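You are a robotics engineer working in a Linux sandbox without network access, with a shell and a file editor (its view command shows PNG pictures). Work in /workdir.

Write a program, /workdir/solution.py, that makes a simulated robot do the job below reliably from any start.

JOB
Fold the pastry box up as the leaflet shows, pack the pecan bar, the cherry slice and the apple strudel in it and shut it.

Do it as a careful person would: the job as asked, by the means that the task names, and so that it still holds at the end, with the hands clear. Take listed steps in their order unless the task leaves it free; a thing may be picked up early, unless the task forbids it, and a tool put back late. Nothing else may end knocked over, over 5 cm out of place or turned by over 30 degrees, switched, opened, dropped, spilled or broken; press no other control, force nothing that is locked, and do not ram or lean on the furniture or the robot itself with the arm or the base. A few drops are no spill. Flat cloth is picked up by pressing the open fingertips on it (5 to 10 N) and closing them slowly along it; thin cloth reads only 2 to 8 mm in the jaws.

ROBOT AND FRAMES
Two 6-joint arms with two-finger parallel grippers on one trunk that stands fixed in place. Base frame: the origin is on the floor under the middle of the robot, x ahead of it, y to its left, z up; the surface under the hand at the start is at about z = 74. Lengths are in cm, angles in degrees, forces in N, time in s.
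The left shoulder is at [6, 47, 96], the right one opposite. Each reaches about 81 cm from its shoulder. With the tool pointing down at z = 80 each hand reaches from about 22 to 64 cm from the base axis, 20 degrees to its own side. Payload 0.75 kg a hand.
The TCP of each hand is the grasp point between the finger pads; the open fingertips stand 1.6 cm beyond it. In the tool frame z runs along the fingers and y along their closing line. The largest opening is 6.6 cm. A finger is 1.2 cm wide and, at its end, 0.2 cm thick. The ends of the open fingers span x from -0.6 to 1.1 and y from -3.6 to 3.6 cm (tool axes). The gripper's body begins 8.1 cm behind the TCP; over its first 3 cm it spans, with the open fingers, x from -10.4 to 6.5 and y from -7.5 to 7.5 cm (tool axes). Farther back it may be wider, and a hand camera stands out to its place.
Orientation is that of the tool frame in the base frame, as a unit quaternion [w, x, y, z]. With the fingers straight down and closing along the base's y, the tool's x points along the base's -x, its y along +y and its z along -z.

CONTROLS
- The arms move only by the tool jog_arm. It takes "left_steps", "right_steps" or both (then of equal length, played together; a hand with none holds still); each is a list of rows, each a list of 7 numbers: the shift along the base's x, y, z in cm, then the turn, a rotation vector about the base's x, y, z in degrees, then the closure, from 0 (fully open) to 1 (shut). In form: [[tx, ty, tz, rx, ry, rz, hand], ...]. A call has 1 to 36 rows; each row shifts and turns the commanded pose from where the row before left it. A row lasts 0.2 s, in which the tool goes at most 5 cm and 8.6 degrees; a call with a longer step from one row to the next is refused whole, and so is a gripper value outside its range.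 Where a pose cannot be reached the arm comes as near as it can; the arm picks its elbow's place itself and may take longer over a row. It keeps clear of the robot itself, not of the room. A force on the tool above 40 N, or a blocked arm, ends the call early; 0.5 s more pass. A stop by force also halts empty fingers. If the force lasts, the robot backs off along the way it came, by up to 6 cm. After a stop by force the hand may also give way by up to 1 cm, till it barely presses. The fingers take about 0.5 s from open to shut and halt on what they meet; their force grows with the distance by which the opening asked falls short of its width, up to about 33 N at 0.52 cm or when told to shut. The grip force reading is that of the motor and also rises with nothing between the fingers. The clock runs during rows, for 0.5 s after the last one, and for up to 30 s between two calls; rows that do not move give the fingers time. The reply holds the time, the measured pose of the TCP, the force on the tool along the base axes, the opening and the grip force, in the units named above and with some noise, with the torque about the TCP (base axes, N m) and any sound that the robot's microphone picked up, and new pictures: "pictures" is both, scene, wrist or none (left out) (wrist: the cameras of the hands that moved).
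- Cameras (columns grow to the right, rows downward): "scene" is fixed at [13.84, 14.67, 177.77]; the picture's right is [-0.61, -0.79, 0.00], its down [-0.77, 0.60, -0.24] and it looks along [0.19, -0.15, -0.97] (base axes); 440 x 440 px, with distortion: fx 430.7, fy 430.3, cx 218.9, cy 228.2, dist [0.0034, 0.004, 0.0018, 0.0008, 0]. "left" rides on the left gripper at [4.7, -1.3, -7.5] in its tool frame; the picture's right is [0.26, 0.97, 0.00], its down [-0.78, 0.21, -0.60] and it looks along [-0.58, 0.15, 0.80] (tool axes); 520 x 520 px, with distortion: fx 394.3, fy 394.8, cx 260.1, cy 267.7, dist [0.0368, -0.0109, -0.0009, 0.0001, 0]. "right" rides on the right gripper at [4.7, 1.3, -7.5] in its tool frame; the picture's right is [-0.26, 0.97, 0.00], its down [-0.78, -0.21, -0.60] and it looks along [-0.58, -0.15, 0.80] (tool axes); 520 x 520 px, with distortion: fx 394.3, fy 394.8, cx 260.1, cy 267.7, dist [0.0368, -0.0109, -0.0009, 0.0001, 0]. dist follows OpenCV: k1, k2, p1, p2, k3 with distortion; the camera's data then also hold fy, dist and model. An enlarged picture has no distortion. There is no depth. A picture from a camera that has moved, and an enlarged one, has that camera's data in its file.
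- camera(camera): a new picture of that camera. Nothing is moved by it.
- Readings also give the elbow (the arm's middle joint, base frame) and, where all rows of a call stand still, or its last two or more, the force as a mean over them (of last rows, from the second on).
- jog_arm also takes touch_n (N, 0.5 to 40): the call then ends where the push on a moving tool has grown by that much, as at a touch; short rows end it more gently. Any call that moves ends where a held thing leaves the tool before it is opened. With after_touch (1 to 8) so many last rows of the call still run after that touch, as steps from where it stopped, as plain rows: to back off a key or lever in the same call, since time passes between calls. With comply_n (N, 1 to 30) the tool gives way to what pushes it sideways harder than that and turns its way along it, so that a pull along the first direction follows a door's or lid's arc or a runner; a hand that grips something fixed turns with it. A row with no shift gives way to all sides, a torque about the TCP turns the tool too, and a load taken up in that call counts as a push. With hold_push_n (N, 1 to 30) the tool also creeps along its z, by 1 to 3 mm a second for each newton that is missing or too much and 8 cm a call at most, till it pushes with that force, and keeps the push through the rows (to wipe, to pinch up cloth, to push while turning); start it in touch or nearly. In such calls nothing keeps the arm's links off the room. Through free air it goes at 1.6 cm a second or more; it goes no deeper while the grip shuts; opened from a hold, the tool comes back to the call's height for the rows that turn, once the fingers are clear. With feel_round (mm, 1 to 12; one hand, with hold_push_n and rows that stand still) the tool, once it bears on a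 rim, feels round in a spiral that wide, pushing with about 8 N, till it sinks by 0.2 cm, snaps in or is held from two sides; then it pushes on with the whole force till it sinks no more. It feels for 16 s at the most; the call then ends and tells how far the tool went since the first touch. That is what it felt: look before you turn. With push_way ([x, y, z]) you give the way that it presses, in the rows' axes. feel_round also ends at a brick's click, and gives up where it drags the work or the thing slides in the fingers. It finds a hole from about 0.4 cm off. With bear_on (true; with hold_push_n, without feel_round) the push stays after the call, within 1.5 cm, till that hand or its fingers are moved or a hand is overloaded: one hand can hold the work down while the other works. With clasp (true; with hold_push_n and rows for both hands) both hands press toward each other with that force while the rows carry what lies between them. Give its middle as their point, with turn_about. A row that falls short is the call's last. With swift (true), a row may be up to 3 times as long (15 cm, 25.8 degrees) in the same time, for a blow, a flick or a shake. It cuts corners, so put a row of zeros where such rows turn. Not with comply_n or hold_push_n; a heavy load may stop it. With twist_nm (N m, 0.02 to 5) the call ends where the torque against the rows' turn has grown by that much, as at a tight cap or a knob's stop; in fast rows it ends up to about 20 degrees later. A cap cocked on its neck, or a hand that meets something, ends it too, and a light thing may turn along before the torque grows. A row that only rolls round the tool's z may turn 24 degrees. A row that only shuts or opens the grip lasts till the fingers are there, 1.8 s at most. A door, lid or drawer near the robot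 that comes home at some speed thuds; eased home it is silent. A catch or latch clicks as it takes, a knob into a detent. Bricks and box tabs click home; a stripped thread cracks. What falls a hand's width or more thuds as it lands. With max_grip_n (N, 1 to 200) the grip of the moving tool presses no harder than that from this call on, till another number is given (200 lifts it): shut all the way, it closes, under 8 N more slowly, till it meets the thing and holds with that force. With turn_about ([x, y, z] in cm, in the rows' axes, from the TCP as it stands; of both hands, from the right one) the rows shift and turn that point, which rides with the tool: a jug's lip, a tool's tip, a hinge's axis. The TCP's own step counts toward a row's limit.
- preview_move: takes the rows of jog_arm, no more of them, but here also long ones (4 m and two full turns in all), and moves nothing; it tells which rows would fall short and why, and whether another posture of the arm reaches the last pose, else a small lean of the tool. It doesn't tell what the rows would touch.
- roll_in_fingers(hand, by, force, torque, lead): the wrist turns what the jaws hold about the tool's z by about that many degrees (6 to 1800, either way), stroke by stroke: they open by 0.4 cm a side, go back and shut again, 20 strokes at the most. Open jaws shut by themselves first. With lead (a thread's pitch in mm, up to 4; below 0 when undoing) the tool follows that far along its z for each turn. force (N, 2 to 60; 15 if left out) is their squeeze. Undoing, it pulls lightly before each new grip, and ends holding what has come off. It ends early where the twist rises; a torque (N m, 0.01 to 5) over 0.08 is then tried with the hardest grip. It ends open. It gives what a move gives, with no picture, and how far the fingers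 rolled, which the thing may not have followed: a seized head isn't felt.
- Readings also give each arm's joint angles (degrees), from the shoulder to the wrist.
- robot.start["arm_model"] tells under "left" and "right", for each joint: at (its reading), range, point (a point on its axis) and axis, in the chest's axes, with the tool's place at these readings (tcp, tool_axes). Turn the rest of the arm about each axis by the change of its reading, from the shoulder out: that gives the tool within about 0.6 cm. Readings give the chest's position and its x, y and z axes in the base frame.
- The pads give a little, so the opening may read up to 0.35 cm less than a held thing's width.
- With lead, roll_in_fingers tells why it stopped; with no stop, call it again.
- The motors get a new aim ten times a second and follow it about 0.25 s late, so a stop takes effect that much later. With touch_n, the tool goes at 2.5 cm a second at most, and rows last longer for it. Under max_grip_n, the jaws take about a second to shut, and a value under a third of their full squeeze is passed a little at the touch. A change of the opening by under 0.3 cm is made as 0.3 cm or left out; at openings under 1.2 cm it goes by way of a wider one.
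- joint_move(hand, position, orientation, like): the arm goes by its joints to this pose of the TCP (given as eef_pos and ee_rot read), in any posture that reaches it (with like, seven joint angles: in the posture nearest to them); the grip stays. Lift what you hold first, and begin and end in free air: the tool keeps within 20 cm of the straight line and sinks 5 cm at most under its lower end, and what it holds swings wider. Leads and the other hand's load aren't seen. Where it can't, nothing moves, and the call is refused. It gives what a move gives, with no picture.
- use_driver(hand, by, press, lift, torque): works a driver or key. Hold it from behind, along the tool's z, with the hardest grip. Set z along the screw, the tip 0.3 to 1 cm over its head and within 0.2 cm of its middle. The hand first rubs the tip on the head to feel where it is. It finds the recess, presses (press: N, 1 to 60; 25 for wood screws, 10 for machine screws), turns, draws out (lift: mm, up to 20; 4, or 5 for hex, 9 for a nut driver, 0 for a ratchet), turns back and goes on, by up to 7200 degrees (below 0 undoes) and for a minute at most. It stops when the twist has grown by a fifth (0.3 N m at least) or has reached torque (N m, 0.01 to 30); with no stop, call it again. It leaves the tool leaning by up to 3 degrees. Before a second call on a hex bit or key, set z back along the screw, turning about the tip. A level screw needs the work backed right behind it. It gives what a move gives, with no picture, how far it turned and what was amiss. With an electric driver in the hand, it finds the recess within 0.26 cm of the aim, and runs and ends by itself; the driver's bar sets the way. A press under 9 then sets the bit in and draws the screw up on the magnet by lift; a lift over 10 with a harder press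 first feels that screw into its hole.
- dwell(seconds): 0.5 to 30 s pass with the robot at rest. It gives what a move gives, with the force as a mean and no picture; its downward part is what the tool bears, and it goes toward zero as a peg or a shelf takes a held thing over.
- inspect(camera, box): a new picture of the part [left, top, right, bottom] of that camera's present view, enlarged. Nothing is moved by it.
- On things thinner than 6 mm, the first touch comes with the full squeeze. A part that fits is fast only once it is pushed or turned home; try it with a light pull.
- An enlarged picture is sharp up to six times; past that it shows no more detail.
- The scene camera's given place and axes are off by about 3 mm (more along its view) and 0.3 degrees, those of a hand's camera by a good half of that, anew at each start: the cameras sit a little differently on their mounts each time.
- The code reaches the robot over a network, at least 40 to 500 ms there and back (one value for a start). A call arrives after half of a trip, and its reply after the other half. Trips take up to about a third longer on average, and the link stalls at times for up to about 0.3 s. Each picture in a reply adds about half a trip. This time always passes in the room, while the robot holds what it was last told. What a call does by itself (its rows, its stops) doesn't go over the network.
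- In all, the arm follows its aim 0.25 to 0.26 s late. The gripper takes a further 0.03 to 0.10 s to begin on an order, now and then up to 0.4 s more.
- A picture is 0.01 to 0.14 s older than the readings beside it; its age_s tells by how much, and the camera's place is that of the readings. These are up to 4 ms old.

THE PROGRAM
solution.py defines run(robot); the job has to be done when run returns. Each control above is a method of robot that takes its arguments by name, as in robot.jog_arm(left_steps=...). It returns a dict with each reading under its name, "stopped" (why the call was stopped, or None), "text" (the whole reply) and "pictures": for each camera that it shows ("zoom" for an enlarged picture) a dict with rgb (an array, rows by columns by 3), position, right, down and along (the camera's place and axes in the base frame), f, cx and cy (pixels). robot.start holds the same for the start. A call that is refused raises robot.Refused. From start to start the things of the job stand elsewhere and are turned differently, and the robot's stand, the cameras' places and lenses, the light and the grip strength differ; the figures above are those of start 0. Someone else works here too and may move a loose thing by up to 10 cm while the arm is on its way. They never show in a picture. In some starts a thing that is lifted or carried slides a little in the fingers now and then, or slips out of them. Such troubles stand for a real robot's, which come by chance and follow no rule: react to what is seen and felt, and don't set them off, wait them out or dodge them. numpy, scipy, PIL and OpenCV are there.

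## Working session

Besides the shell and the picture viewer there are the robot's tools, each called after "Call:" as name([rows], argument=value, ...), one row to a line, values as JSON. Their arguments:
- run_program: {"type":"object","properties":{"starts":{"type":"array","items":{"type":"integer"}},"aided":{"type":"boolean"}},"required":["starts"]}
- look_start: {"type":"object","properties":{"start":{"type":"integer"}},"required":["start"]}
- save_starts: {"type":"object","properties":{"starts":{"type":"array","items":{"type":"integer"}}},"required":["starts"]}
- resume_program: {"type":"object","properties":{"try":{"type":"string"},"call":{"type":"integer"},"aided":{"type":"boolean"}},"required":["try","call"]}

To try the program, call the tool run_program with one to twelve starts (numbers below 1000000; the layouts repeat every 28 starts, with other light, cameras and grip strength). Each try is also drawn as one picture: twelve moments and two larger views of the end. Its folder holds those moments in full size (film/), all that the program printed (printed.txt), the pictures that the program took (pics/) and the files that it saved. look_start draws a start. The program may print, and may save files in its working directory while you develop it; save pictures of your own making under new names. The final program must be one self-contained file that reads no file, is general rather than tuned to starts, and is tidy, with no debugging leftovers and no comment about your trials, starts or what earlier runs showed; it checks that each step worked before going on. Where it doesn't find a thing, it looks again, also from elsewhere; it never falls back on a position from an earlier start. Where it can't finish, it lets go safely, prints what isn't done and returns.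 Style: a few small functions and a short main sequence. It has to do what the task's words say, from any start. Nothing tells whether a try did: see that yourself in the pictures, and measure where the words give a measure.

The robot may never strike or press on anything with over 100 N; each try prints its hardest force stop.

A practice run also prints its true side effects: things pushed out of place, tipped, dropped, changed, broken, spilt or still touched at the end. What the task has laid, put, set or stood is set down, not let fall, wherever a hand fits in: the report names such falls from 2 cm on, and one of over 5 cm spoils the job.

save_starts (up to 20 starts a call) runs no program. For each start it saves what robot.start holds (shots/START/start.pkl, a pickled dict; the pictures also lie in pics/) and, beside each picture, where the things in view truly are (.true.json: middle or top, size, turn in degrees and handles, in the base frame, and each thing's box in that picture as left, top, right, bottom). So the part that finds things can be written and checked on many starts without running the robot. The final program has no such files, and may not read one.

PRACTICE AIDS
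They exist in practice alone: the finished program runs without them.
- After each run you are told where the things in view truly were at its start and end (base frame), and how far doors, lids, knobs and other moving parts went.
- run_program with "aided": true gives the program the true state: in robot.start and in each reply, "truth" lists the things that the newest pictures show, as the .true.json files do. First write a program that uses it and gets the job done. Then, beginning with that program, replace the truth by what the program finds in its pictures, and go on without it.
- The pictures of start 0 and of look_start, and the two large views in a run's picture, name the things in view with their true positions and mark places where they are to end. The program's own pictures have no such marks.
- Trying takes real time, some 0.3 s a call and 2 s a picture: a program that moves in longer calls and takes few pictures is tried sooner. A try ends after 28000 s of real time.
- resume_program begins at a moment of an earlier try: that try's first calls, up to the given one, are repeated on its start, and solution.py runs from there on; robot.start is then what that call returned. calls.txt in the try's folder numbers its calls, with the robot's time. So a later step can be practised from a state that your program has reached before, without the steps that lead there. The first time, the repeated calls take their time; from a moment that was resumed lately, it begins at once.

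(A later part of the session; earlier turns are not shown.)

```bash
cd /workdir/dev; cat src/10_geo.py src/20_vis.py
```

```text
"""Folds the pastry box, packs the three pastries in it and shuts it.

Lengths are in cm and angles in degrees. The box's own frame has its origin under the middle of
the base, X across the box, Y toward the lid and Z up.
"""
import cv2
import numpy as np
from scipy.spatial.transform import Rotation
import pickle, copy, time, traceback  #dev
np.set_printoptions(precision=2, suppress=True, linewidth=200)  #dev
LOG = open('log.txt', 'w')  #dev
def log(*a): print(*a, file=LOG, flush=True)  #dev

TABLE = 74.0
UP = np.array([0.0, 0.0, 1.0])


class Trouble(Exception):
    """A step did not work."""


# ---------------------------------------------------------------- geometry and the arms' joints
def rv(v):
    angle = np.linalg.norm(v) * np.pi / 180
    if angle < 1e-12:
        return np.eye(3)
    x, y, z = unit(v)
    cross = np.array([[0, -z, y], [z, 0, -x], [-y, x, 0]])
    return np.eye(3) + np.sin(angle) * cross + (1 - np.cos(angle)) * cross @ cross


def rvec(R):
    return Rotation.from_matrix(R).as_rotvec(degrees=True)


def Rx(a):
    return rv([a, 0, 0])


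def Ry(a):
    return rv([0, a, 0])


def Rz(a):
    return rv([0, 0, a])


def sind(a):
    return np.sin(np.radians(a))


def cosd(a):
    return np.cos(np.radians(a))


def atand(y, x):
    return np.degrees(np.arctan2(y, x))


def unit(v):
    return np.asarray(v, float) / np.linalg.norm(v)


def frame(z, y):
    """The tool's axes with the fingers along z and the closing line as near to y as can be."""
    z = unit(z)
    y = unit(y - z * (z @ y))
    return np.column_stack([np.cross(y, z), y, z])


SHOULDER = {'left': np.array([6, 47, 96.0]), 'right': np.array([6, -47, 96.0])}
SENSE = {'left': np.array([-1, 1, 1, -1, 1, -1]), 'right': np.ones(6)}
UPPER_ARM, CRANK, FOREARM, WRIST = np.hypot(30, 6), atand(6, 30), 30.0, 20.0
LIMITS = np.array([[-175, 175], [-104, 70], [CRANK + 6, 178], [-175, 175], [4, 126], [-175, 175]])


def chain(hand, q):
    """Elbow, wrist, TCP and tool axes at these joint angles."""
    q = q * SENSE[hand]
    elbow = SHOULDER[hand] + UPPER_ARM * (Rz(q[0]) @ Ry(q[1] + CRANK))[:, 2]
    forearm = Rz(q[0]) @ Ry(q[1] + q[2])
    wrist = elbow + FOREARM * forearm[:, 2]
    R = forearm @ Rz(q[3]) @ Ry(q[4]) @ Rz(q[5])
    return elbow, wrist, wrist + WRIST * R[:, 2], R


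def fk(hand, q):
    return chain(hand, q)[2:]


def ik(hand, p, R):
    """Joint angles for a pose; beyond reach, those of the stretched arm."""
    d = p - WRIST * R[:, 2] - SHOULDER[hand]
    bend = np.degrees(np.arccos(np.clip((d @ d - UPPER_ARM ** 2 - FOREARM ** 2) / (2 * UPPER_ARM * FOREARM), -1, 1)))
    lean = atand(np.hypot(d[0], d[1]), d[2]) - atand(FOREARM * sind(bend), UPPER_ARM + FOREARM * cosd(bend))
    swing = atand(d[1], d[0])
    W = (Rz(swing) @ Ry(lean + bend)).T @ R
    return SENSE[hand] * [swing, lean - CRANK, bend + CRANK, atand(W[1, 2], W[0, 2]),
                          atand(np.hypot(W[0, 2], W[1, 2]), W[2, 2]), atand(W[2, 1], -W[2, 0])]


def leeway(q):
    """Degrees to the nearest joint limit; below 0 the pose is out of reach."""
    return min((q - LIMITS[:, 0]).min(), (LIMITS[:, 1] - q).min())


def jacobian(hand, q):
    """Turn and shift of the tool for one degree of each joint."""
    p, R = fk(hand, q)
    moved = [fk(hand, q + 0.01 * e) for e in np.eye(6)]
    return 100 * np.array([[*rvec(R2 @ R.T), *(p2 - p)] for p2, R2 in moved]).T


def fingertip(side=0, opening=0.0):
    """The inner edge of a fingertip (side 1 or -1), or the point between both, in the tool frame."""
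    return np.array([0.42, side * opening / 2, 1.6])


def put(point, place, R):
    """The pose, with axes R, that has the given point of the tool at the given place."""
    return np.asarray(place, float) - R @ point, R


# ---------------------------------------------------------------- the box and how it is seen
THICK = 0.3


def symmetric(half):
    return half + [(-x, y) for x, y in half[::-1]]


def box_panels():
    """name: (parent, point on its crease, crease axis, outline), all on the flat blank."""
    tab = [(2.9, -18.4), (3.1, -18.7), (6.15, -18.7), (6.35, -18.4)]
    panels = {
        'base': (None, (0, 0), (1, 0), symmetric([(8.4, -8.9), (8.4, 8.9)])),
        'front': ('base', (0, -8.9), (-1, 0), symmetric([(8.55, -13.4), (8.55, -8.9)])),
        'top': ('front', (0, -13.4), (-1, 0), symmetric([(8.15, -14.1), (8.15, -13.4)])),
        'inner': ('top', (0, -14.1), (-1, 0), symmetric(tab + [(7.85, -18.4), (8.1, -14.1)])),
        'back': ('base', (0, 8.9), (1, 0), symmetric([(8.4, 8.9), (8.4, 13.4)])),
        'lid': ('back', (0, 13.4), (1, 0), symmetric([(7.95, 13.4), (7.95, 30.2)])),
        'flap': ('lid', (0, 30.2), (1, 0), symmetric([(7.5, 30.2), (6.3, 33.9)]))}
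    wing = [(7.95, 14.05), (8.7, 14.2), (9.9, 14.8), (10.85, 15.7), (11.45, 16.85), (11.65, 18.1),
            (11.65, 28.1), (7.95, 29.5)]
    for s, name in ((-1, 'left'), (1, 'right')):
        def flip(points):
            return [(s * x, y) for x, y in points][::s]
        panels[name] = ('base', (s * 8.4, 0), (0, -s),
                        flip([(8.4, -8.6), (12.9, -8.6), (12.9, 8.6), (8.4, 8.6)]))
        panels[name + ' front ear'] = (name, (0, -8.6), (-1, 0), flip(
            [(8.73, -14.4), (11.72, -14.4), (12.72, -12.4), (12.72, -8.6), (8.73, -8.6)]))
        panels[name + ' back ear'] = (name, (0, 8.6), (1, 0), flip(
            [(8.73, 8.6), (12.72, 8.6), (12.72, 11.8), (11.72, 13.8), (8.73, 13.8)]))
        panels[name + ' wing'] = ('lid', (s * 7.95, 0), (0, -s), flip(wing))
    return panels


PANELS = box_panels()
NAMES = list(PANELS)
CREASES = NAMES[1:]
SLOTS = [[(x0, -8.45), (x0, -8.0), (x1, -8.0), (x1, -8.45)] for x0, x1 in ((-6.45, -2.8), (2.8, 6.45))]


def chart_cells(points):
    return (np.asarray(points)[..., :2] + (14, 20)) * 40


def draw_chart():
    chart = np.full((2240, 1120), 255, np.uint8)
    for i, name in enumerate(NAMES):
        cv2.fillPoly(chart, [np.int32(chart_cells(PANELS[name][3]))], i)
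    return chart


CHART = draw_chart()


def panel_at(points):
    cell = np.clip(np.nan_to_num(chart_cells(points)), 0, (1119, 2239)).astype(int)
    return CHART[cell[..., 1], cell[..., 0]]


def rim_samples(step=0.25):
    """Points along all rims: panel, place, outward normal, panel on the other side (or 255)."""
    rows = []
    for i, outline in [(i, PANELS[n][3]) for i, n in enumerate(NAMES)] + [(0, s) for s in SLOTS]:
        outline = np.array(outline, float)
        for a, b in zip(outline, np.roll(outline, -1, 0)):
            n = max(1, int(np.linalg.norm(b - a) / step))
            out = unit([b[1] - a[1], a[0] - b[0]])
            for t in (np.arange(n) + 0.5) / n:
                p = a + t * (b - a)
                other = panel_at(p + 0.08 * out)
                rows.append([i, *p, *out, 255 if other == i else other])
    rows = np.array(rows)
    return rows[:, 0].astype(int), rows[:, 1:3], rows[:, 3:5], rows[:, 5].astype(int)


RIM_PANEL, RIM_POINT, RIM_OUT, RIM_OTHER = rim_samples()


def descends(name, ancestor):
    return name is not None and (name == ancestor or descends(PANELS[name][0], ancestor))


class Box:
    """Pose of the box and the angles of its creases."""

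    def __init__(self, p, R, angles=None):
        self.p, self.R = np.array(p, float), np.array(R, float)
        self.angles = dict(angles or {n: 0.0 for n in NAMES})

    def bent(self, angles):
        return Box(self.p, self.R, {**self.angles, **angles})

    def yaw(self):
        return atand(self.R[1, 0], self.R[0, 0])

    def frames(self):
        """name: (rotation, shift) that takes a point of the flat blank to where it is now."""
        out = {}
        for name, (parent, point, axis, _) in PANELS.items():
            R, p = out[parent] if parent else (self.R, self.p)
            turn, pivot = rv(np.array([*axis, 0]) * self.angles[name]), np.array([*point, THICK / 2])
            out[name] = (R @ turn, p + R @ (pivot - turn @ pivot))
        return out

    def point(self, xyz, name='base'):
        R, p = self.frames()[name]
        return np.asarray(xyz, float) @ R.T + p

    def stepped(self, step, centre):
        """Moved by step: turn about centre (3), shift (3), then each crease."""
        turn = rv(step[:3])
        box = Box(centre + turn @ (self.p - centre) + step[3:6], turn @ self.R, self.angles)
        for name, change in zip(CREASES, step[6:]):
            box.angles[name] += change
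        return box

    def edges(self, eye):
        """The edges seen from eye: points, directions, weights, panels."""
        frames = self.frames()
        R = np.array([frames[n][0] for n in NAMES])
        p = np.array([frames[n][1] for n in NAMES])
        local_eye = np.einsum('kji,kj->ki', R, eye - p)
        view = local_eye[RIM_PANEL]
        rim_seen = ((view[:, :2] - RIM_POINT) * RIM_OUT).sum(1) > 0
        bend = np.array([self.angles[n] for n in NAMES])[np.maximum(RIM_PANEL, RIM_OTHER % 255)]
        crease = RIM_OTHER != 255
        points, weights, index = [], [], []
        for z, face_seen in ((THICK, view[:, 2] > THICK), (0.0, view[:, 2] < 0)):
            weight = np.where(face_seen != rim_seen, 1.0, 0.5 * face_seen)
            weight = np.where(crease, 0.4 * face_seen * (bend > 30), weight)
            inset = crease * (z / 2) * np.tan(np.radians(np.clip(bend, 0, 110) / 2))
            keep = np.flatnonzero(weight > 0)
            points.append(np.column_stack([RIM_POINT - inset[:, None] * RIM_OUT, np.full(len(bend), z)])[keep])
            weights.append(weight[keep])
            index.append(keep)
        points, weights, index = map(np.concatenate, (points, weights, index))
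        panel = RIM_PANEL[index]
        along = np.column_stack([-RIM_OUT[index, 1], RIM_OUT[index, 0], 0 * index])
        points = np.einsum('nij,nj->ni', R[panel], points) + p[panel]
        along = np.einsum('nij,nj->ni', R[panel], along)
        seen = np.ones(len(points), bool)
        for k in range(len(NAMES)):
            local = (points - p[k]) @ R[k]
            face = THICK if local_eye[k, 2] > THICK / 2 else 0.0
            t = (face - local[:, 2]) / (local_eye[k, 2] - local[:, 2] + 1e-9)
            hit = local + t[:, None] * (local_eye[k] - local)
            seen &= ~((t > 0.004) & (t < 1) & (panel_at(hit) == k) & (panel != k))
        return points[seen], along[seen], weights[seen], panel[seen]

    def motions(self, points, panel, centre):
        """How the points move with each entry of a step."""
        rad, frames = np.pi / 180, self.frames()
        columns = [rad * np.cross(e, points - centre) for e in np.eye(3)]
        columns += [np.tile(e, (len(points), 1)) for e in np.eye(3)]
        for name in CREASES:
            _, point, axis, _ = PANELS[name]
            R, p = frames[name]
            carried = np.array([descends(n, name) for n in NAMES])[panel]
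            columns.append(rad * carried[:, None] * np.cross(R @ [*axis, 0], points - R @ [*point, THICK / 2] - p))
        return np.stack(columns, -1)


def finger_corners(side, opening):
    return np.array([(x, side * (opening / 2 + y), z) for z, xs, ys in
                     ((1.6, (-0.07, 0.9), (0, 0.2)), (-8.1, (-2.1, 2.9), (0.0, 4.3))) for x in xs for y in ys])


class View:
    """An undistorted picture with its camera, and maps of how edge-like each pixel is."""
    TURNS = 12

    def __init__(self, picture, eye, axes, hand_pose=None, opening=None):
        self.eye, self.axes = eye, axes
        self.f = np.array([picture['f'], picture.get('fy', picture['f'])])
        self.c = np.array([picture['cx'], picture['cy']])
        K = np.array([[self.f[0], 0, self.c[0]], [0, self.f[1], self.c[1]], [0, 0, 1]])
        dist = np.array(picture.get('dist', np.zeros(5)), float)
        self.rgb = cv2.undistort(np.ascontiguousarray(picture['rgb'], np.uint8), K, dist)
        self.size = np.array(self.rgb.shape[1::-1])
        self.clear = np.zeros(self.rgb.shape[:2], np.uint8)
        self.clear[8:-8, 6:-6] = 1
        if hand_pose is not None:
            self.hide_fingers(hand_pose, opening)
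        self.tensor = self.edge_tensor()
        self.maps = {}

    def pixels(self, points):
        q = (np.asarray(points, float) - self.eye) @ self.axes
        return q[..., :2] / np.maximum(q[..., 2:], 0.3) * self.f + self.c

    def hide_fingers(self, pose, opening):
        mask = np.zeros_like(self.clear)
        for side in (-1, 1):
            corners = finger_corners(side, opening)
            corners[4:] = corners[:4] + 0.8 * (corners[4:] - corners[:4])
            cv2.fillConvexPoly(mask, cv2.convexHull(np.int32(self.pixels(corners @ pose[1].T + pose[0]))), 1)
        self.clear[cv2.dilate(mask, np.ones((23, 23))) > 0] = 0

    def edge_tensor(self):
        log = np.log(cv2.GaussianBlur(np.float32(self.rgb), (0, 0), 0.9) + 12)
        r, g, b = cv2.split(log)
        xx = yy = xy = 0
        for channel in ((r + g + b) / 3, 3.5 * (r - g), 1.5 * (g - b)):
            dx, dy = (cv2.Sobel(channel, cv2.CV_32F, i, 1 - i, scale=1 / 8) for i in (1, 0))
            xx, yy, xy = xx + dx * dx, yy + dy * dy, xy + dx * dy
        return np.dstack([xx - yy, 2 * xy, xx + yy]) * self.clear[..., None]

    def edge_maps(self, blur):
        """For each direction of an edge's normal, how near each pixel is to such an edge (0 to 1)."""
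        if blur not in self.maps:
            shrink = max(1, blur // 2)
            maps = []
            for a in np.arange(self.TURNS) * 2 * np.pi / self.TURNS:
                m = self.tensor @ np.float32([np.cos(a), np.sin(a), -0.4]) / 0.6
                m = np.maximum(m, 0) / (self.tensor[..., 2] + 0.035 ** 2)
                m = cv2.dilate(cv2.blur(m, (3, 3)), np.ones((shrink + 1 - shrink % 2,) * 2))[::shrink, ::shrink]
                maps.append(cv2.GaussianBlur(m, (0, 0), 0.6 * blur / shrink))
            maps = np.array(maps)
            maps[:, [0, -1]] = maps[:, :, [0, -1]] = 0
            self.maps[blur] = maps, shrink
        return self.maps[blur]

    def linearised(self, box, centre, margin=0):
        """Pixels of the box's edges, their normals, weights and how they move with a step."""
        points, along, weight, panel = box.edges(self.eye)
        uv = self.pixels(points)
        keep = ((points - self.eye) @ self.axes[:, 2] > 2) & (uv > -margin).all(1) & (uv < self.size + margin).all(1)
        if not margin:
            cell = np.clip(uv, 0, self.size - 1).astype(int)
            keep &= self.clear[cell[:, 1], cell[:, 0]] > 0
        points, along, weight, panel, uv = (a[keep] for a in (points, along, weight, panel, uv))
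        q = (points - self.eye) @ self.axes
        project = (self.axes.T[None, :2] - (q[:, :2] / q[:, 2:])[..., None] * self.axes[:, 2]) \
            * (self.f / q[:, 2:])[..., None]
        tangent = np.einsum('nij,nj->ni', project, along)
        length = np.linalg.norm(tangent, axis=1) + 1e-9
        normal = np.column_stack([-tangent[:, 1], tangent[:, 0]]) / length[:, None]
        return uv, normal, weight * np.sqrt(length / 25), project @ box.motions(points, panel, centre), panel


def search(view, box, centre, prior, blurs, rng):
    """The step, drawn from ever narrower clouds, that lays the box's edges best on the picture's."""
    mean, cov, stiffness = np.zeros(len(prior)), prior, np.linalg.inv(prior)
    for blur in blurs:
        uv, normal, weight, moves, _ = view.linearised(box.stepped(mean, centre), centre, 4 * blur)
        if len(uv) < 10:
            break
        pick = rng.permutation(len(uv))[:260]
        weight = weight[pick] * len(uv) / len(pick)
        maps, shrink = view.edge_maps(blur)
        turn = np.round(atand(normal[pick, 1], normal[pick, 0]) / 180 * View.TURNS).astype(int) % View.TURNS
        base, flat = mean, np.float32(moves[pick].transpose(2, 1, 0).reshape(len(mean), -1))
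        for count in (2500, 800, 800):
            steps = rng.multivariate_normal(mean, cov, count, method='cholesky')
            cell = ((np.float32(steps - base) @ flat).reshape(count, 2, -1) + np.float32(uv[pick].T)) / shrink + 0.5
            u, v = (np.clip(cell[:, i], 0, maps.shape[2 - i] - 1).astype(np.int32) for i in (0, 1))
            score = maps[turn, v, u] @ weight - 0.7 * ((steps @ stiffness) * steps).sum(1)
            best = steps[np.argsort(-score)[:40]]
            mean, cov = best.mean(0), 0.9 * np.cov(best.T) + 0.25 * cov
    return mean


def polish(view, box, centre, prior, step):
    """Least squares on the nearest edges: the step, its covariance, and the points' support and weight."""
    stiffness = np.linalg.inv(prior)
    for reach in (7, 5, 4, 3, 3):
        uv, normal, weight, moves, panel = view.linearised(box.stepped(step, centre), centre)
        if len(uv) < 10:
            return step, prior, 0 * weight, weight, panel
        offsets = np.arange(-reach, reach + 0.1, 0.5)
        at = np.float32(uv[:, None] + offsets[:, None] * normal[:, None])
        tensor = cv2.remap(view.tensor, at[..., 0], at[..., 1], cv2.INTER_LINEAR)
        nx, ny = normal.T
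        power = np.einsum('nkc,cn->nk', tensor, [nx * nx - ny * ny, 2 * nx * ny, 0 * nx - 0.4]).clip(0) / 0.6
        peak = np.zeros_like(power, bool)
        peak[:, 1:-1] = (power[:, 1:-1] >= power[:, :-2]) & (power[:, 1:-1] > power[:, 2:])
        strength = peak * power / (tensor[..., 2] + 0.025 ** 2) * np.exp(-2 * (offsets / reach) ** 2)
        miss, support = offsets[strength.argmax(1)], strength.max(1)
        J, w = np.einsum('ni,nip->np', normal, moves), 0.1 * weight * support
        H = (J.T * w) @ J + stiffness
        step = step + np.linalg.solve(H, J.T @ (w * miss) - stiffness @ step)
    return step, np.linalg.inv(H), support, weight, panel


def fit(view, box, centre, prior, tries=3):
    """A score, the step from this box to the one in the picture, its covariance, and the share of edges found."""
    rng, found = np.random.default_rng(0), []
    for attempt in range(tries + 1):
        step = np.zeros(len(prior))
        if attempt:
            step = search(view, box, centre, prior, (16, 8, 4, 2)[(attempt - 1) % 3:], rng)
        step, cov, support, weight, panel = polish(view, box, centre, prior, step)
        score = (support - 0.1) @ weight - 0.7 * step @ np.linalg.solve(prior, step)
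        found.append((score, step, cov, support @ weight / (weight.sum() + 10)))
    view.scores = [round(f[0]) for f in found]  #dev
    return max(found, key=lambda f: f[0])


def candidates(view, box, reach, turn, count=6):
    """The likeliest places of the box within reach and turn of the given one."""
    maps, shrink = view.edge_maps(16)
    maps = maps - 0.8 * maps.mean(0)
    ticks = np.arange(-reach, reach + 0.1, 1.2)
    shifts = np.array([(x, y, 0) for x in ticks for y in ticks])
    found = []
    for yaw in np.arange(-turn, turn + 0.1, 4):
        turned = Box(box.p, Rz(yaw) @ box.R, box.angles)
        points, along, weight, _ = (a[::7] for a in turned.edges(view.eye))
        uv = view.pixels(points + shifts[:, None])
        tangent = view.pixels(points + 0.1 * along + shifts[:, None]) - uv
        way = np.round(atand(tangent[..., 0], -tangent[..., 1]) / 180 * View.TURNS).astype(int) % View.TURNS
        u, v = (np.clip(uv[..., i] / shrink + 0.5, 0, maps.shape[2 - i] - 1).astype(int) for i in (0, 1))
        score = maps[way, v, u] @ weight
        found += [(score[i], yaw, shifts[i]) for i in np.argsort(-score)[:12]]
    best = []
    for _, yaw, shift in sorted(found, key=lambda f: -f[0]):
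        if len(best) < count and all(np.linalg.norm(shift - s) + abs(yaw - y) / 3 > 4 for y, s in best):
            best.append((yaw, shift))
    return [Box(box.p + shift, Rz(yaw) @ box.R, box.angles) for yaw, shift in best]
```

```bash
cd /workdir/runs; ls | tail -12; awk '/==== clicked/,0' 081_start2/log.txt | cut -c1-230 | head -50; cat ../dev/src/25_pastry.py
```

```text
075_start3
075_start4
076_start12
077_start12
078_start12
079_start12
080_start12
081_start19
081_start2
081_start3
081_start4
081_start7
==== clicked call 416 t=832.3 front=90.6 top=79.3 inner=101.1 left=88.8 LFE=90.0 LBE=93.6 right=88.8 RFE=90.0 RBE=93.5 @38.6,9.8,0
417r 2.9,-8.3,1.2 e-0.1,0.2,-0.4 F3,5,-1 w0.97/3   
418r 2.9,-8.3,1.1 e-0.1,0.2,-0.4 F2,2,-1 w2.98/0  inner=99.5 
419l -6.4,-8.5,5.2 e-0.2,-0.2,0.1 F1,-3,14 w0.10/0   
420l -6.4,-8.5,5.2 e-0.2,-0.2,0.1 F2,-3,18 w0.10/0   
421l -6.5,-8.5,5.1 e-0.3,-0.1,0.0 F2,-4,17 w0.05/0   
422l -6.5,-8.5,5.2 e-0.3,-0.1,0.1 F2,-3,18 w0.07/0   
423l -6.5,-8.5,5.2 e-0.3,-0.1,0.1 F1,-2,18 w0.07/0   
424l -6.5,-8.5,5.2 e-0.3,-0.1,0.1 F1,-2,18 w0.07/0   
425l -6.0,-9.7,6.2 e0.2,-1.4,1.1 F1,0,-6 w0.29/0  front=89.5 LFE=89.6 RFE=89.6 
426l -5.8,-10.3,9.8 e0.4,-1.9,2.1 F0,-1,-5 w0.29/0   
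427l -10.9,-7.7,18.2 e0.7,-2.4,2.6 F2,-8,-4 w0.29/0   
428r 2.8,-8.3,1.2 e-0.2,0.2,-0.3 F1,0,-0 w2.98/0   
429r 2.8,-8.2,10.1 e-0.2,0.3,-0.5 F2,1,-5 w2.98/0   
430r 2.7,-8.3,12.0 e-0.3,0.2,-0.4 F1,1,-6 w2.98/0   
431r -9.4,-43.4,26.8 e0.1,0.3,0.4 F7,4,1 w2.98/0   
==== fold_front call 431 t=860.5 front=89.5 top=79.5 inner=99.4 left=88.8 LFE=89.6 LBE=93.6 right=88.8 RFE=89.6 RBE=93.5 @38.6,9.7,0
432l -1.9,0.0,22.2 e0.6,-3.1,2.7 F-9,12,-4 w0.29/0   
433l -1.9,-0.1,22.2 e0.5,-3.2,2.7 F-0,0,2 w6.59/0   
434   look26 q=0.64 208 [206, 208, 208, 208] step [-0.  -0.  -0.4  0.2 -0.1  0. ] err [0.3 0.  0.1] top=90±1(80) inner=90±1(99)
435l -8.0,0.3,15.1 e0.3,-2.6,2.7 F5,-9,-1 w6.59/0   
436l -8.2,0.4,13.8 e0.2,-2.5,2.9 F1,-1,2 w6.59/0   
437l -8.5,0.8,6.0 e-0.1,-2.2,3.0 F1,0,4 w3.89/0   
438l -8.5,0.8,5.9 e-0.1,-2.1,3.0 F-0,-0,4 w0.00/7   
439l -8.6,1.0,6.0 e-0.2,-2.0,2.6 F1,-2,-6 w0.00/8   
440l -5.8,-5.1,6.1 e0.0,-2.4,2.8 F-5,9,1 w0.00/8   
441l -5.8,-5.2,6.1 e0.0,-2.4,2.8 F-4,7,1 w4.00/0   
442l -5.8,-5.2,6.1 e0.0,-2.4,2.8 F-5,6,1 w4.00/0   
443l -5.6,-5.5,14.6 e0.3,-2.8,2.3 F2,-1,-5 w4.00/0   
444l -2.7,9.8,24.2 e0.4,-3.3,2.7 F-10,11,-4 w4.00/0   
445l -2.7,9.8,24.2 e0.4,-3.3,2.7 F-5,5,-0 w6.60/0   
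446   look27 q=0.63 175 [11, 175, 96, 97] step [ 0.1  0.1  0.1 -2.5  5.7  0. ] err [ 0.4 -0.   0.2] top=90±1(80) inner=90±1(99)
447l -8.1,0.4,14.9 e0.3,-2.6,2.5 F6,-10,-1 w6.60/0   
448l -8.2,0.4,13.7 e0.1,-2.5,2.8 F0,-1,3 w6.60/0   
449l -8.5,0.7,6.0 e-0.1,-2.3,3.0 F-0,-1,3 w4.00/0   
450l -8.4,0.8,5.7 e-0.0,-2.2,2.7 F-0,0,2 w0.07/0   
451l -8.5,0.9,6.0 e-0.1,-2.1,2.7 F1,-2,-5 w0.07/0   
452l -5.8,-5.0,6.1 e0.2,-2.4,2.8 F-5,9,2 w0.07/0   
453l -5.8,-5.1,6.1 e0.1,-2.4,2.8 F-5,10,1 w3.96/0   
454l -5.8,-5.1,6.1 e0.1,-2.4,2.8 F-4,8,1 w3.96/0   
455l -5.6,-5.5,14.6 e0.3,-2.8,2.3 F0,-2,-5 w3.96/0   
456l -2.7,9.7,24.1 e0.4,-3.3,2.7 F-11,11,-5 w3.96/0   
457l -2.7,9.7,24.2 e0.5,-3.3,2.7 F-9,11,-4 w6.57/0   
458   look28 q=0.63 177 [12, 177, 111, 98] step [ 0.1  0.1  0.2 -2.5  5.7  0. ] err [ 0.4 -0.   0.2] top=90±1(80) inner=90±1(99)
459l -8.1,0.4,15.1 e0.3,-2.6,2.8 F6,-9,-1 w6.57/0   
460l -8.3,0.5,14.0 e0.1,-2.4,3.0 F1,-2,3 w6.57/0   
461l -8.4,0.8,5.9 e-0.0,-2.2,3.0 F0,-1,3 w3.96/0   
462l -8.4,0.8,5.7 e-0.1,-2.2,2.8 F-1,3,2 w0.00/0   
463l -8.6,0.9,6.0 e-0.2,-2.1,2.6 F2,-3,-5 w0.00/0   
464l -5.8,-5.0,5.9 e0.1,-2.3,2.7 F-5,9,1 w0.00/0   
# ---------------------------------------------------------------- the pastries and how they are seen
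PASTRIES = {'pecan bar': 2.4, 'cherry slice': 2.3, 'apple strudel': 2.8}
GRID = 0.25


def ramp(x, low, high):
    return np.clip((x - low) / (high - low), 0, 1)


def tints(view):
    """Redness, yellowness and brightness of each pixel."""
    r, g, b = cv2.split(np.log(cv2.GaussianBlur(np.float32(view.rgb), (0, 0), 0.8) + 8))
    return np.dstack([r - g, g - b, g])


def stencil(yaw, margin):
    """A pastry's outline, grown by a margin, with its short axis along yaw."""
    ticks = np.arange(-28, 29) * GRID
    across, along = np.abs(np.dstack(np.meshgrid(ticks, ticks, indexing='ij')) @ Rz(yaw)[:2, :2]).transpose(2, 0, 1)
    return np.float32(ramp(np.minimum(1.95 - across, 5 - along) + margin, -GRID / 2, GRID / 2))


def spot(view, wood, name, centre, reach, least=0.62):
    """The middle of a pastry and the turn of its short axis, if it is seen within reach of centre.

    Its colours are judged against those of the table's wood."""
    ticks = np.arange(-reach - 7, reach + 7, GRID)
    points = centre + np.dstack([*np.meshgrid(ticks, ticks, indexing='ij'), np.zeros((len(ticks),) * 2)])
    u, v = np.float32(view.pixels(points)).transpose(2, 0, 1)
    red, yellow, light = cv2.split(cv2.remap(tints(view) - wood, u, v, cv2.INTER_LINEAR))
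    clear = np.float32(cv2.remap(view.clear, u, v, cv2.INTER_NEAREST))
    hue = yellow - red
    lattice = ramp(hue - cv2.GaussianBlur(hue, (0, 0), 2), 0.02, 0.08) * ramp(light, -0.3, -0.1) * ramp(red + yellow, -0.05, 0.05)
    lattice *= clear
    baked = ramp(red, 0.05, 0.13)
    like = clear * {'pecan bar': baked, 'cherry slice': np.maximum(baked, lattice), 'apple strudel':
                    ramp(hue, 0.08, 0.18) * ramp(yellow, 0, 0.08) * ramp(red, -0.3, -0.2)}[name]
    found = []
    for yaw in range(0, 180, 2):
        body = stencil(yaw, 0)
        ring, core = stencil(yaw, 0.8) - body, stencil(yaw, -0.6)
        score = cv2.filter2D(like, -1, body / body.sum() - 0.6 * ring / ring.sum())
        score += 0.4 * cv2.filter2D(1 - clear, -1, body / body.sum())
        latticed = ramp(cv2.filter2D(lattice, -1, core / core.sum()), 0.1, 0.22)
        score -= 0.5 * (1 - latticed if name == 'cherry slice' else latticed)
        i = np.unravel_index(score.argmax(), score.shape)
        found.append((score[i], points[i], yaw))
    score, middle, yaw = max(found, key=lambda f: f[0])
    log('   spot', name, round(float(score), 2), middle[:2], yaw, HOOK.pastry(name, view, middle, yaw))  #dev
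    return (middle, yaw) if score > least else None
```

```bash
cd /workdir/dev; for s in 3 7 19; do echo "## $s"; grep -E "====" ../runs/081_start$s/log.txt | cut -c1-200; grep -iE "force|stopped" ../runs/081_start$s/log.txt | cut -c1-200 | head -20; done
```

```text
## 3
==== get_bearings call 16 t=28.0  @40.9,9.1,-43
==== fold_sides call 186 t=295.4 left=75.0 right=70.3 @37.2,14.9,-11
==== fold_all_ears call 310 t=559.5 inner=12.7 left=72.8 LFE=94.2 LBE=94.8 right=68.4 RFE=93.8 RBE=93.0 @39.5,14.6,-10
==== lifted call 324 t=590.2 front=41.3 inner=19.5 left=72.8 LFE=94.1 LBE=94.7 right=68.4 RFE=93.7 RBE=92.9 @40.0,15.1,-8
==== placed call 340 t=624.8 front=40.5 inner=19.4 left=75.8 LFE=94.1 LBE=94.7 right=68.4 RFE=93.6 RBE=92.9 @38.7,10.1,1
==== clicked call 494 t=953.6 front=90.0 top=80.5 inner=100.0 left=88.8 LFE=89.7 LBE=94.6 right=88.8 RFE=89.7 RBE=92.8 @39.2,9.5,1
==== fold_front call 509 t=979.0 front=89.4 top=90.0 inner=89.1 left=89.3 LFE=89.6 LBE=94.6 right=89.3 RFE=89.6 RBE=92.8 @39.2,9.4,1
==== end call 740 t 1302.3 front=89.4 top=89.9 inner=89.1 flap=36.7 left=89.2 LFE=89.6 LBE=94.1 right=89.1 RFE=89.6 RBE=92.3 @41.9,-1.4,1
98l -7.4,0.1,0.6 e-0.4,0.1,-0.2 F4,0,3 w1.40/0 a43 ask1.4 goal1.5 left=128.8 stopped in row 6 (left hand): the held thing left the tool; the commanded pose is now the  stopped in row 6 (left hand): th
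411r 3.2,-6.6,6.9 e0.2,1.4,2.5 F-1,-1,5 w4.82/0  front=76.4 inner=87.6 left=78.8 LFE=94.6 right=77.1 RFE=110.1 stopped in row 4 (right hand): the force on the tool passed its limit at 40 N (the readin
413r 3.3,-6.4,7.0 e0.2,1.5,2.6 F-3,-3,4 w4.82/0  front=78.6 top=12.3 inner=83.5 left=76.8 LFE=93.8 right=74.5 RFE=105.4 stopped in row 7 (right hand): the force on the tool passed its limit at 42 N (t
415r 3.2,-6.5,7.1 e0.2,1.4,2.7 F-3,-4,0 w4.74/0  front=78.3 inner=79.9 right=72.9 RFE=98.7 stopped in row 8 (right hand): the force on the tool passed its limit at 44 N (the reading stopped in row 8 (
417r 3.3,-6.7,7.1 e0.2,1.3,2.8 F-3,-3,3 w4.80/0  front=76.1 inner=79.4 right=72.4 RFE=93.7 stopped in row 8 (right hand): the force on the tool passed its limit at 40 N (the reading stopped in row 8 (
419r 3.3,-6.5,7.2 e0.2,1.4,2.8 F-4,-3,3 w4.82/0  front=77.7 top=10.6 inner=77.5 right=71.4 RFE=95.4 stopped in row 8 (right hand): the force on the tool passed its limit at 40 N (the reading stopped i
421r 3.3,-6.6,7.2 e0.3,1.4,2.8 F-2,-3,3 w4.82/0  front=76.7 top=10.7 inner=77.2 right=71.3 RFE=93.3 stopped in row 8 (right hand): the force on the tool passed its limit at 40 N (the reading stopped i
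423r 3.3,-6.5,7.2 e0.2,1.4,2.8 F-2,-3,3 w4.84/0  front=76.7 top=11.0 inner=78.6 right=71.4 RFE=95.9 stopped in row 8 (right hand): the force on the tool passed its limit at 40 N (the reading stopped i
425r 3.3,-6.6,7.2 e0.3,1.4,2.9 F-2,-2,4 w4.82/0  front=76.4 inner=76.9 right=71.6 RFE=91.3 stopped in row 8 (right hand): the force on the tool passed its limit at 40 N (the reading stopped in row 8 (
427r 3.3,-6.7,7.3 e0.3,1.3,2.9 F-3,-2,1 w4.58/0  front=75.6 inner=75.7 right=71.4 RFE=89.5 stopped in row 8 (right hand): the force on the tool passed its limit at 40 N (the reading stopped in row 8 (
429r 3.4,-6.7,7.3 e0.3,1.2,2.9 F-2,-3,3 w4.84/0  front=73.4 top=10.8 inner=78.1 right=71.4 stopped in row 7 (right hand): the force on the tool passed its limit at 40 N (the reading stopped in row 7 (
431r 3.4,-6.7,7.3 e0.3,1.3,2.9 F-3,-3,3 w4.84/0  front=73.7 top=10.7 inner=77.5 right=71.5 RFE=88.5 stopped in row 8 (right hand): the force on the tool passed its limit at 40 N (the reading stopped i
433r 3.4,-6.7,7.2 e0.3,1.2,2.9 F-2,-2,1 w4.56/0  inner=76.7 right=71.1 RFE=89.6 stopped in row 7 (right hand): the force on the tool passed its limit at 40 N (the reading stopped in row 7 (right hand)
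435r 3.4,-6.6,7.2 e0.4,1.3,2.9 F-3,-4,1 w4.68/0  front=73.9 inner=78.7 right=71.4 RFE=90.7 stopped in row 8 (right hand): the force on the tool passed its limit at 40 N (the reading stopped in row 8 (
437r 3.4,-6.8,7.2 e0.4,1.1,2.8 F-3,-3,3 w4.76/0  front=70.7 top=11.0 inner=80.7 right=71.4 RFE=89.1 stopped in row 8 (right hand): the force on the tool passed its limit at 40 N (the reading stopped i
603l -0.3,30.7,0.4 e-0.2,-0.4,-0.1 F-3,2,7 w5.72/0  flap=44.3 stopped in row 2 (left hand): the force on the tool passed its limit at 45 N (the readings stopped in row 2 (left hand): the force on the 
## 7
==== get_bearings call 17 t=33.0  @50.9,16.6,3
==== fold_sides call 217 t=378.6 left=76.7 right=74.0 @36.0,15.1,-10
==== fold_all_ears call 363 t=686.9 inner=10.4 left=76.7 LFE=94.1 LBE=93.8 right=73.3 RFE=94.6 RBE=94.3 @39.2,14.2,-11
==== lifted call 403 t=783.2 front=41.6 inner=21.7 left=76.7 LFE=93.9 LBE=93.7 right=73.3 RFE=94.4 RBE=94.1 @40.4,15.1,-5
==== placed call 419 t=816.8 front=41.0 inner=21.7 left=77.5 LFE=93.9 LBE=93.7 right=73.3 RFE=94.4 RBE=94.1 @38.6,9.5,0
==== clicked call 457 t=910.4 front=90.5 top=82.6 inner=97.9 left=88.9 LFE=90.0 LBE=93.7 right=88.9 RFE=90.0 RBE=94.1 @38.7,9.5,0
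==== fold_front call 472 t=938.1 front=89.4 top=91.5 inner=87.6 left=89.6 LFE=89.6 LBE=93.6 right=89.6 RFE=89.6 RBE=94.1 @38.7,9.4,-1
==== end call 735 t 1340.7 front=89.4 top=91.4 inner=87.7 flap=86.4 left=89.4 LFE=89.6 LBE=93.5 LW=19.3 right=89.4 RFE=89.6 RBE=93.9 @42.6,3.0,-1
108l -7.2,-0.0,0.5 e-0.2,-0.1,-0.2 F11,-6,2 w1.21/3 a43 ask1.3 goal1.4 left=132.3 stopped in row 5 (left hand): the held thing left the tool; the commanded pose is now the  stopped in row 5 (left hand
608l -8.5,23.2,0.3 e0.3,0.2,-0.2 F-6,2,5 w5.43/0  LW=18.6 stopped in row 2 (left hand): the force on the tool passed its limit at 50 N (the readings stopped in row 2 (left hand): the force on the tool
716l -8.9,23.1,0.0 e-0.0,0.1,-0.2 F-7,3,9 w6.48/0  LW=19.3 stopped in row 2 (left hand): the force on the tool passed its limit at 49 N (the readings stopped in row 2 (left hand): the force on the too
## 19
==== get_bearings call 18 t=34.0  @36.5,18.1,-6
==== fold_sides call 191 t=342.8 left=78.4 right=73.2 @37.4,20.9,-10
==== fold_all_ears call 320 t=638.3 inner=15.1 left=72.5 LFE=93.6 LBE=94.5 right=73.5 RFE=96.2 RBE=93.6 @39.7,20.6,-9
==== lifted call 349 t=705.1 front=41.6 inner=19.1 left=72.5 LFE=93.5 LBE=94.5 right=73.5 RFE=96.1 RBE=93.5 @40.2,21.0,-7
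==== placed call 365 t=741.5 front=40.8 inner=19.0 left=79.1 LFE=93.5 LBE=94.4 right=73.4 RFE=96.0 RBE=93.5 @39.4,13.5,1
==== clicked call 443 t=906.1 front=89.6 top=80.3 inner=100.1 left=88.7 LFE=89.6 LBE=94.4 right=88.7 RFE=89.6 RBE=93.5 @39.7,13.4,1
==== fold_front call 452 t=922.9 front=89.4 top=84.2 inner=94.8 left=89.7 LFE=89.6 LBE=94.4 right=88.9 RFE=89.6 RBE=93.5 @39.8,12.9,2
==== end call 755 t 1378.1 front=89.4 top=84.2 inner=94.9 flap=43.5 left=89.5 LFE=89.6 LBE=93.9 right=88.8 RFE=89.6 RBE=92.9 @41.4,2.9,-9
100l -7.1,0.1,0.7 e-0.1,0.1,-0.1 F-4,2,4 w1.25/2 a43 ask1.3 goal1.4 left=132.8 stopped in row 6 (left hand): the held thing left the tool; the commanded pose is now the  stopped in row 6 (left hand): 
215l -0.3,-14.3,1.7 e-0.3,0.5,-0.6 F-1,2,4 w4.90/0  inner=15.1 stopped in row 2 (left hand): the force on the tool passed its limit at 48 N (the readings stopped in row 2 (left hand): the force on the
```

```bash
cd /workdir/runs/081_start2; ls | grep -v fit_ | head; sed -n 405,428p calls.txt | cut -c1-260; grep -E "^ *(39[5-9]|40[0-9]|41[0-6])[lr] " log.txt | cut -c1-220
```

```text
calls.txt
ck_clicked.pkl
ck_fold_all_ears.pkl
ck_fold_front.pkl
ck_fold_sides.pkl
ck_get_bearings.pkl
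ck_lifted.pkl
ck_placed.pkl
film
film.png
405 814.9 s jog_arm
406 816.3 s jog_arm
407 817.7 s jog_arm
408 818.7 s jog_arm
409 819.7 s jog_arm
410 820.6 s jog_arm
411 822.4 s jog_arm
412 824.4 s jog_arm
413 826.4 s jog_arm
414 828.4 s jog_arm
415 830.4 s jog_arm
416 832.3 s jog_arm
417 833.7 s jog_arm
418 835.3 s jog_arm
419 837.3 s jog_arm
420 839.3 s jog_arm
421 841.2 s jog_arm
422 843.2 s jog_arm
423 845.2 s jog_arm
424 847.2 s jog_arm
425 850.2 s jog_arm
426 851.4 s jog_arm
427 853.0 s jog_arm
428 853.9 s jog_arm
395l -5.4,-9.9,8.0 e0.8,-1.8,2.8 F-0,-1,3 w0.29/0   z74.5 tilt2 
396l -5.4,-9.6,7.4 e0.7,-1.5,2.2 F0,-1,3 w0.29/0   z74.5 tilt2 
397l -5.8,-8.9,6.1 e0.4,-0.9,1.0 F-1,-1,1 w0.29/0   z74.5 tilt2 
398l -6.0,-8.1,5.2 e0.2,-0.1,0.1 F2,1,8 w0.17/0   z74.5 tilt2 
399l -6.1,-8.1,5.2 e0.1,-0.1,0.1 F4,-5,12 w0.10/0   z74.4 tilt2 
400l -6.1,-8.0,5.1 e0.1,0.0,0.0 F3,-8,13 w0.09/0   z74.4 tilt1 
401l -6.2,-8.0,5.1 e0.1,0.1,0.0 F3,-6,16 w0.04/0   z74.3 tilt1 
402l -6.2,-7.9,5.1 e0.0,0.1,0.0 F3,-3,16 w0.05/0   z74.3 tilt1 
403l -6.2,-7.9,5.1 e0.0,0.1,0.0 F3,-4,16 w0.07/0  top=65.8 z74.3 tilt1 
404l -6.2,-7.9,5.1 e0.0,0.1,0.0 F2,-3,17 w0.07/0   z74.3 tilt1 
405l -5.5,-9.3,6.3 e0.7,-1.2,1.2 F-0,-1,-4 w0.29/0  front=89.7 top=75.0 inner=105.3 left=88.5 right=88.5 z74.3 tilt1 
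406l -5.4,-9.7,9.7 e0.8,-1.7,2.1 F1,-0,-6 w0.29/0  top=74.7 z74.3 tilt1 
407l -5.1,-10.2,9.1 e1.0,-1.8,2.8 F-1,6,3 w0.29/0   z74.3 tilt1 
408l -5.5,-10.2,8.8 e0.7,-1.8,2.5 F0,-2,1 w0.29/0   z74.3 tilt1 
409l -5.5,-10.2,8.8 e0.7,-1.8,2.5 F-1,1,1 w0.29/0   z74.3 tilt1 
410l -5.6,-10.2,8.8 e0.6,-1.8,2.4 F1,1,1 w0.29/0   z74.3 tilt1 
411l -5.7,-10.4,7.8 e0.5,-2.0,2.7 F-0,1,3 w0.29/0   z74.3 tilt1 
412l -5.8,-10.1,7.3 e0.4,-1.8,2.2 F1,-1,3 w0.29/0   z74.3 tilt1 
413l -6.1,-9.4,6.2 e0.1,-1.1,1.1 F-0,1,3 w0.29/0   z74.3 tilt1 
414l -6.3,-8.7,5.3 e-0.1,-0.4,0.2 F2,-2,7 w0.17/0  front=90.2 LFE=90.0 RFE=90.0 
415l -6.4,-8.6,5.2 e-0.2,-0.2,0.1 F4,-8,13 w0.10/0  front=90.5 top=78.6 inner=101.8 @38.6,9.8,0 
416l -6.4,-8.5,5.2 e-0.2,-0.2,0.1 F3,-3,14 w0.04/0  top=79.3 inner=101.1  heard: click, click
```

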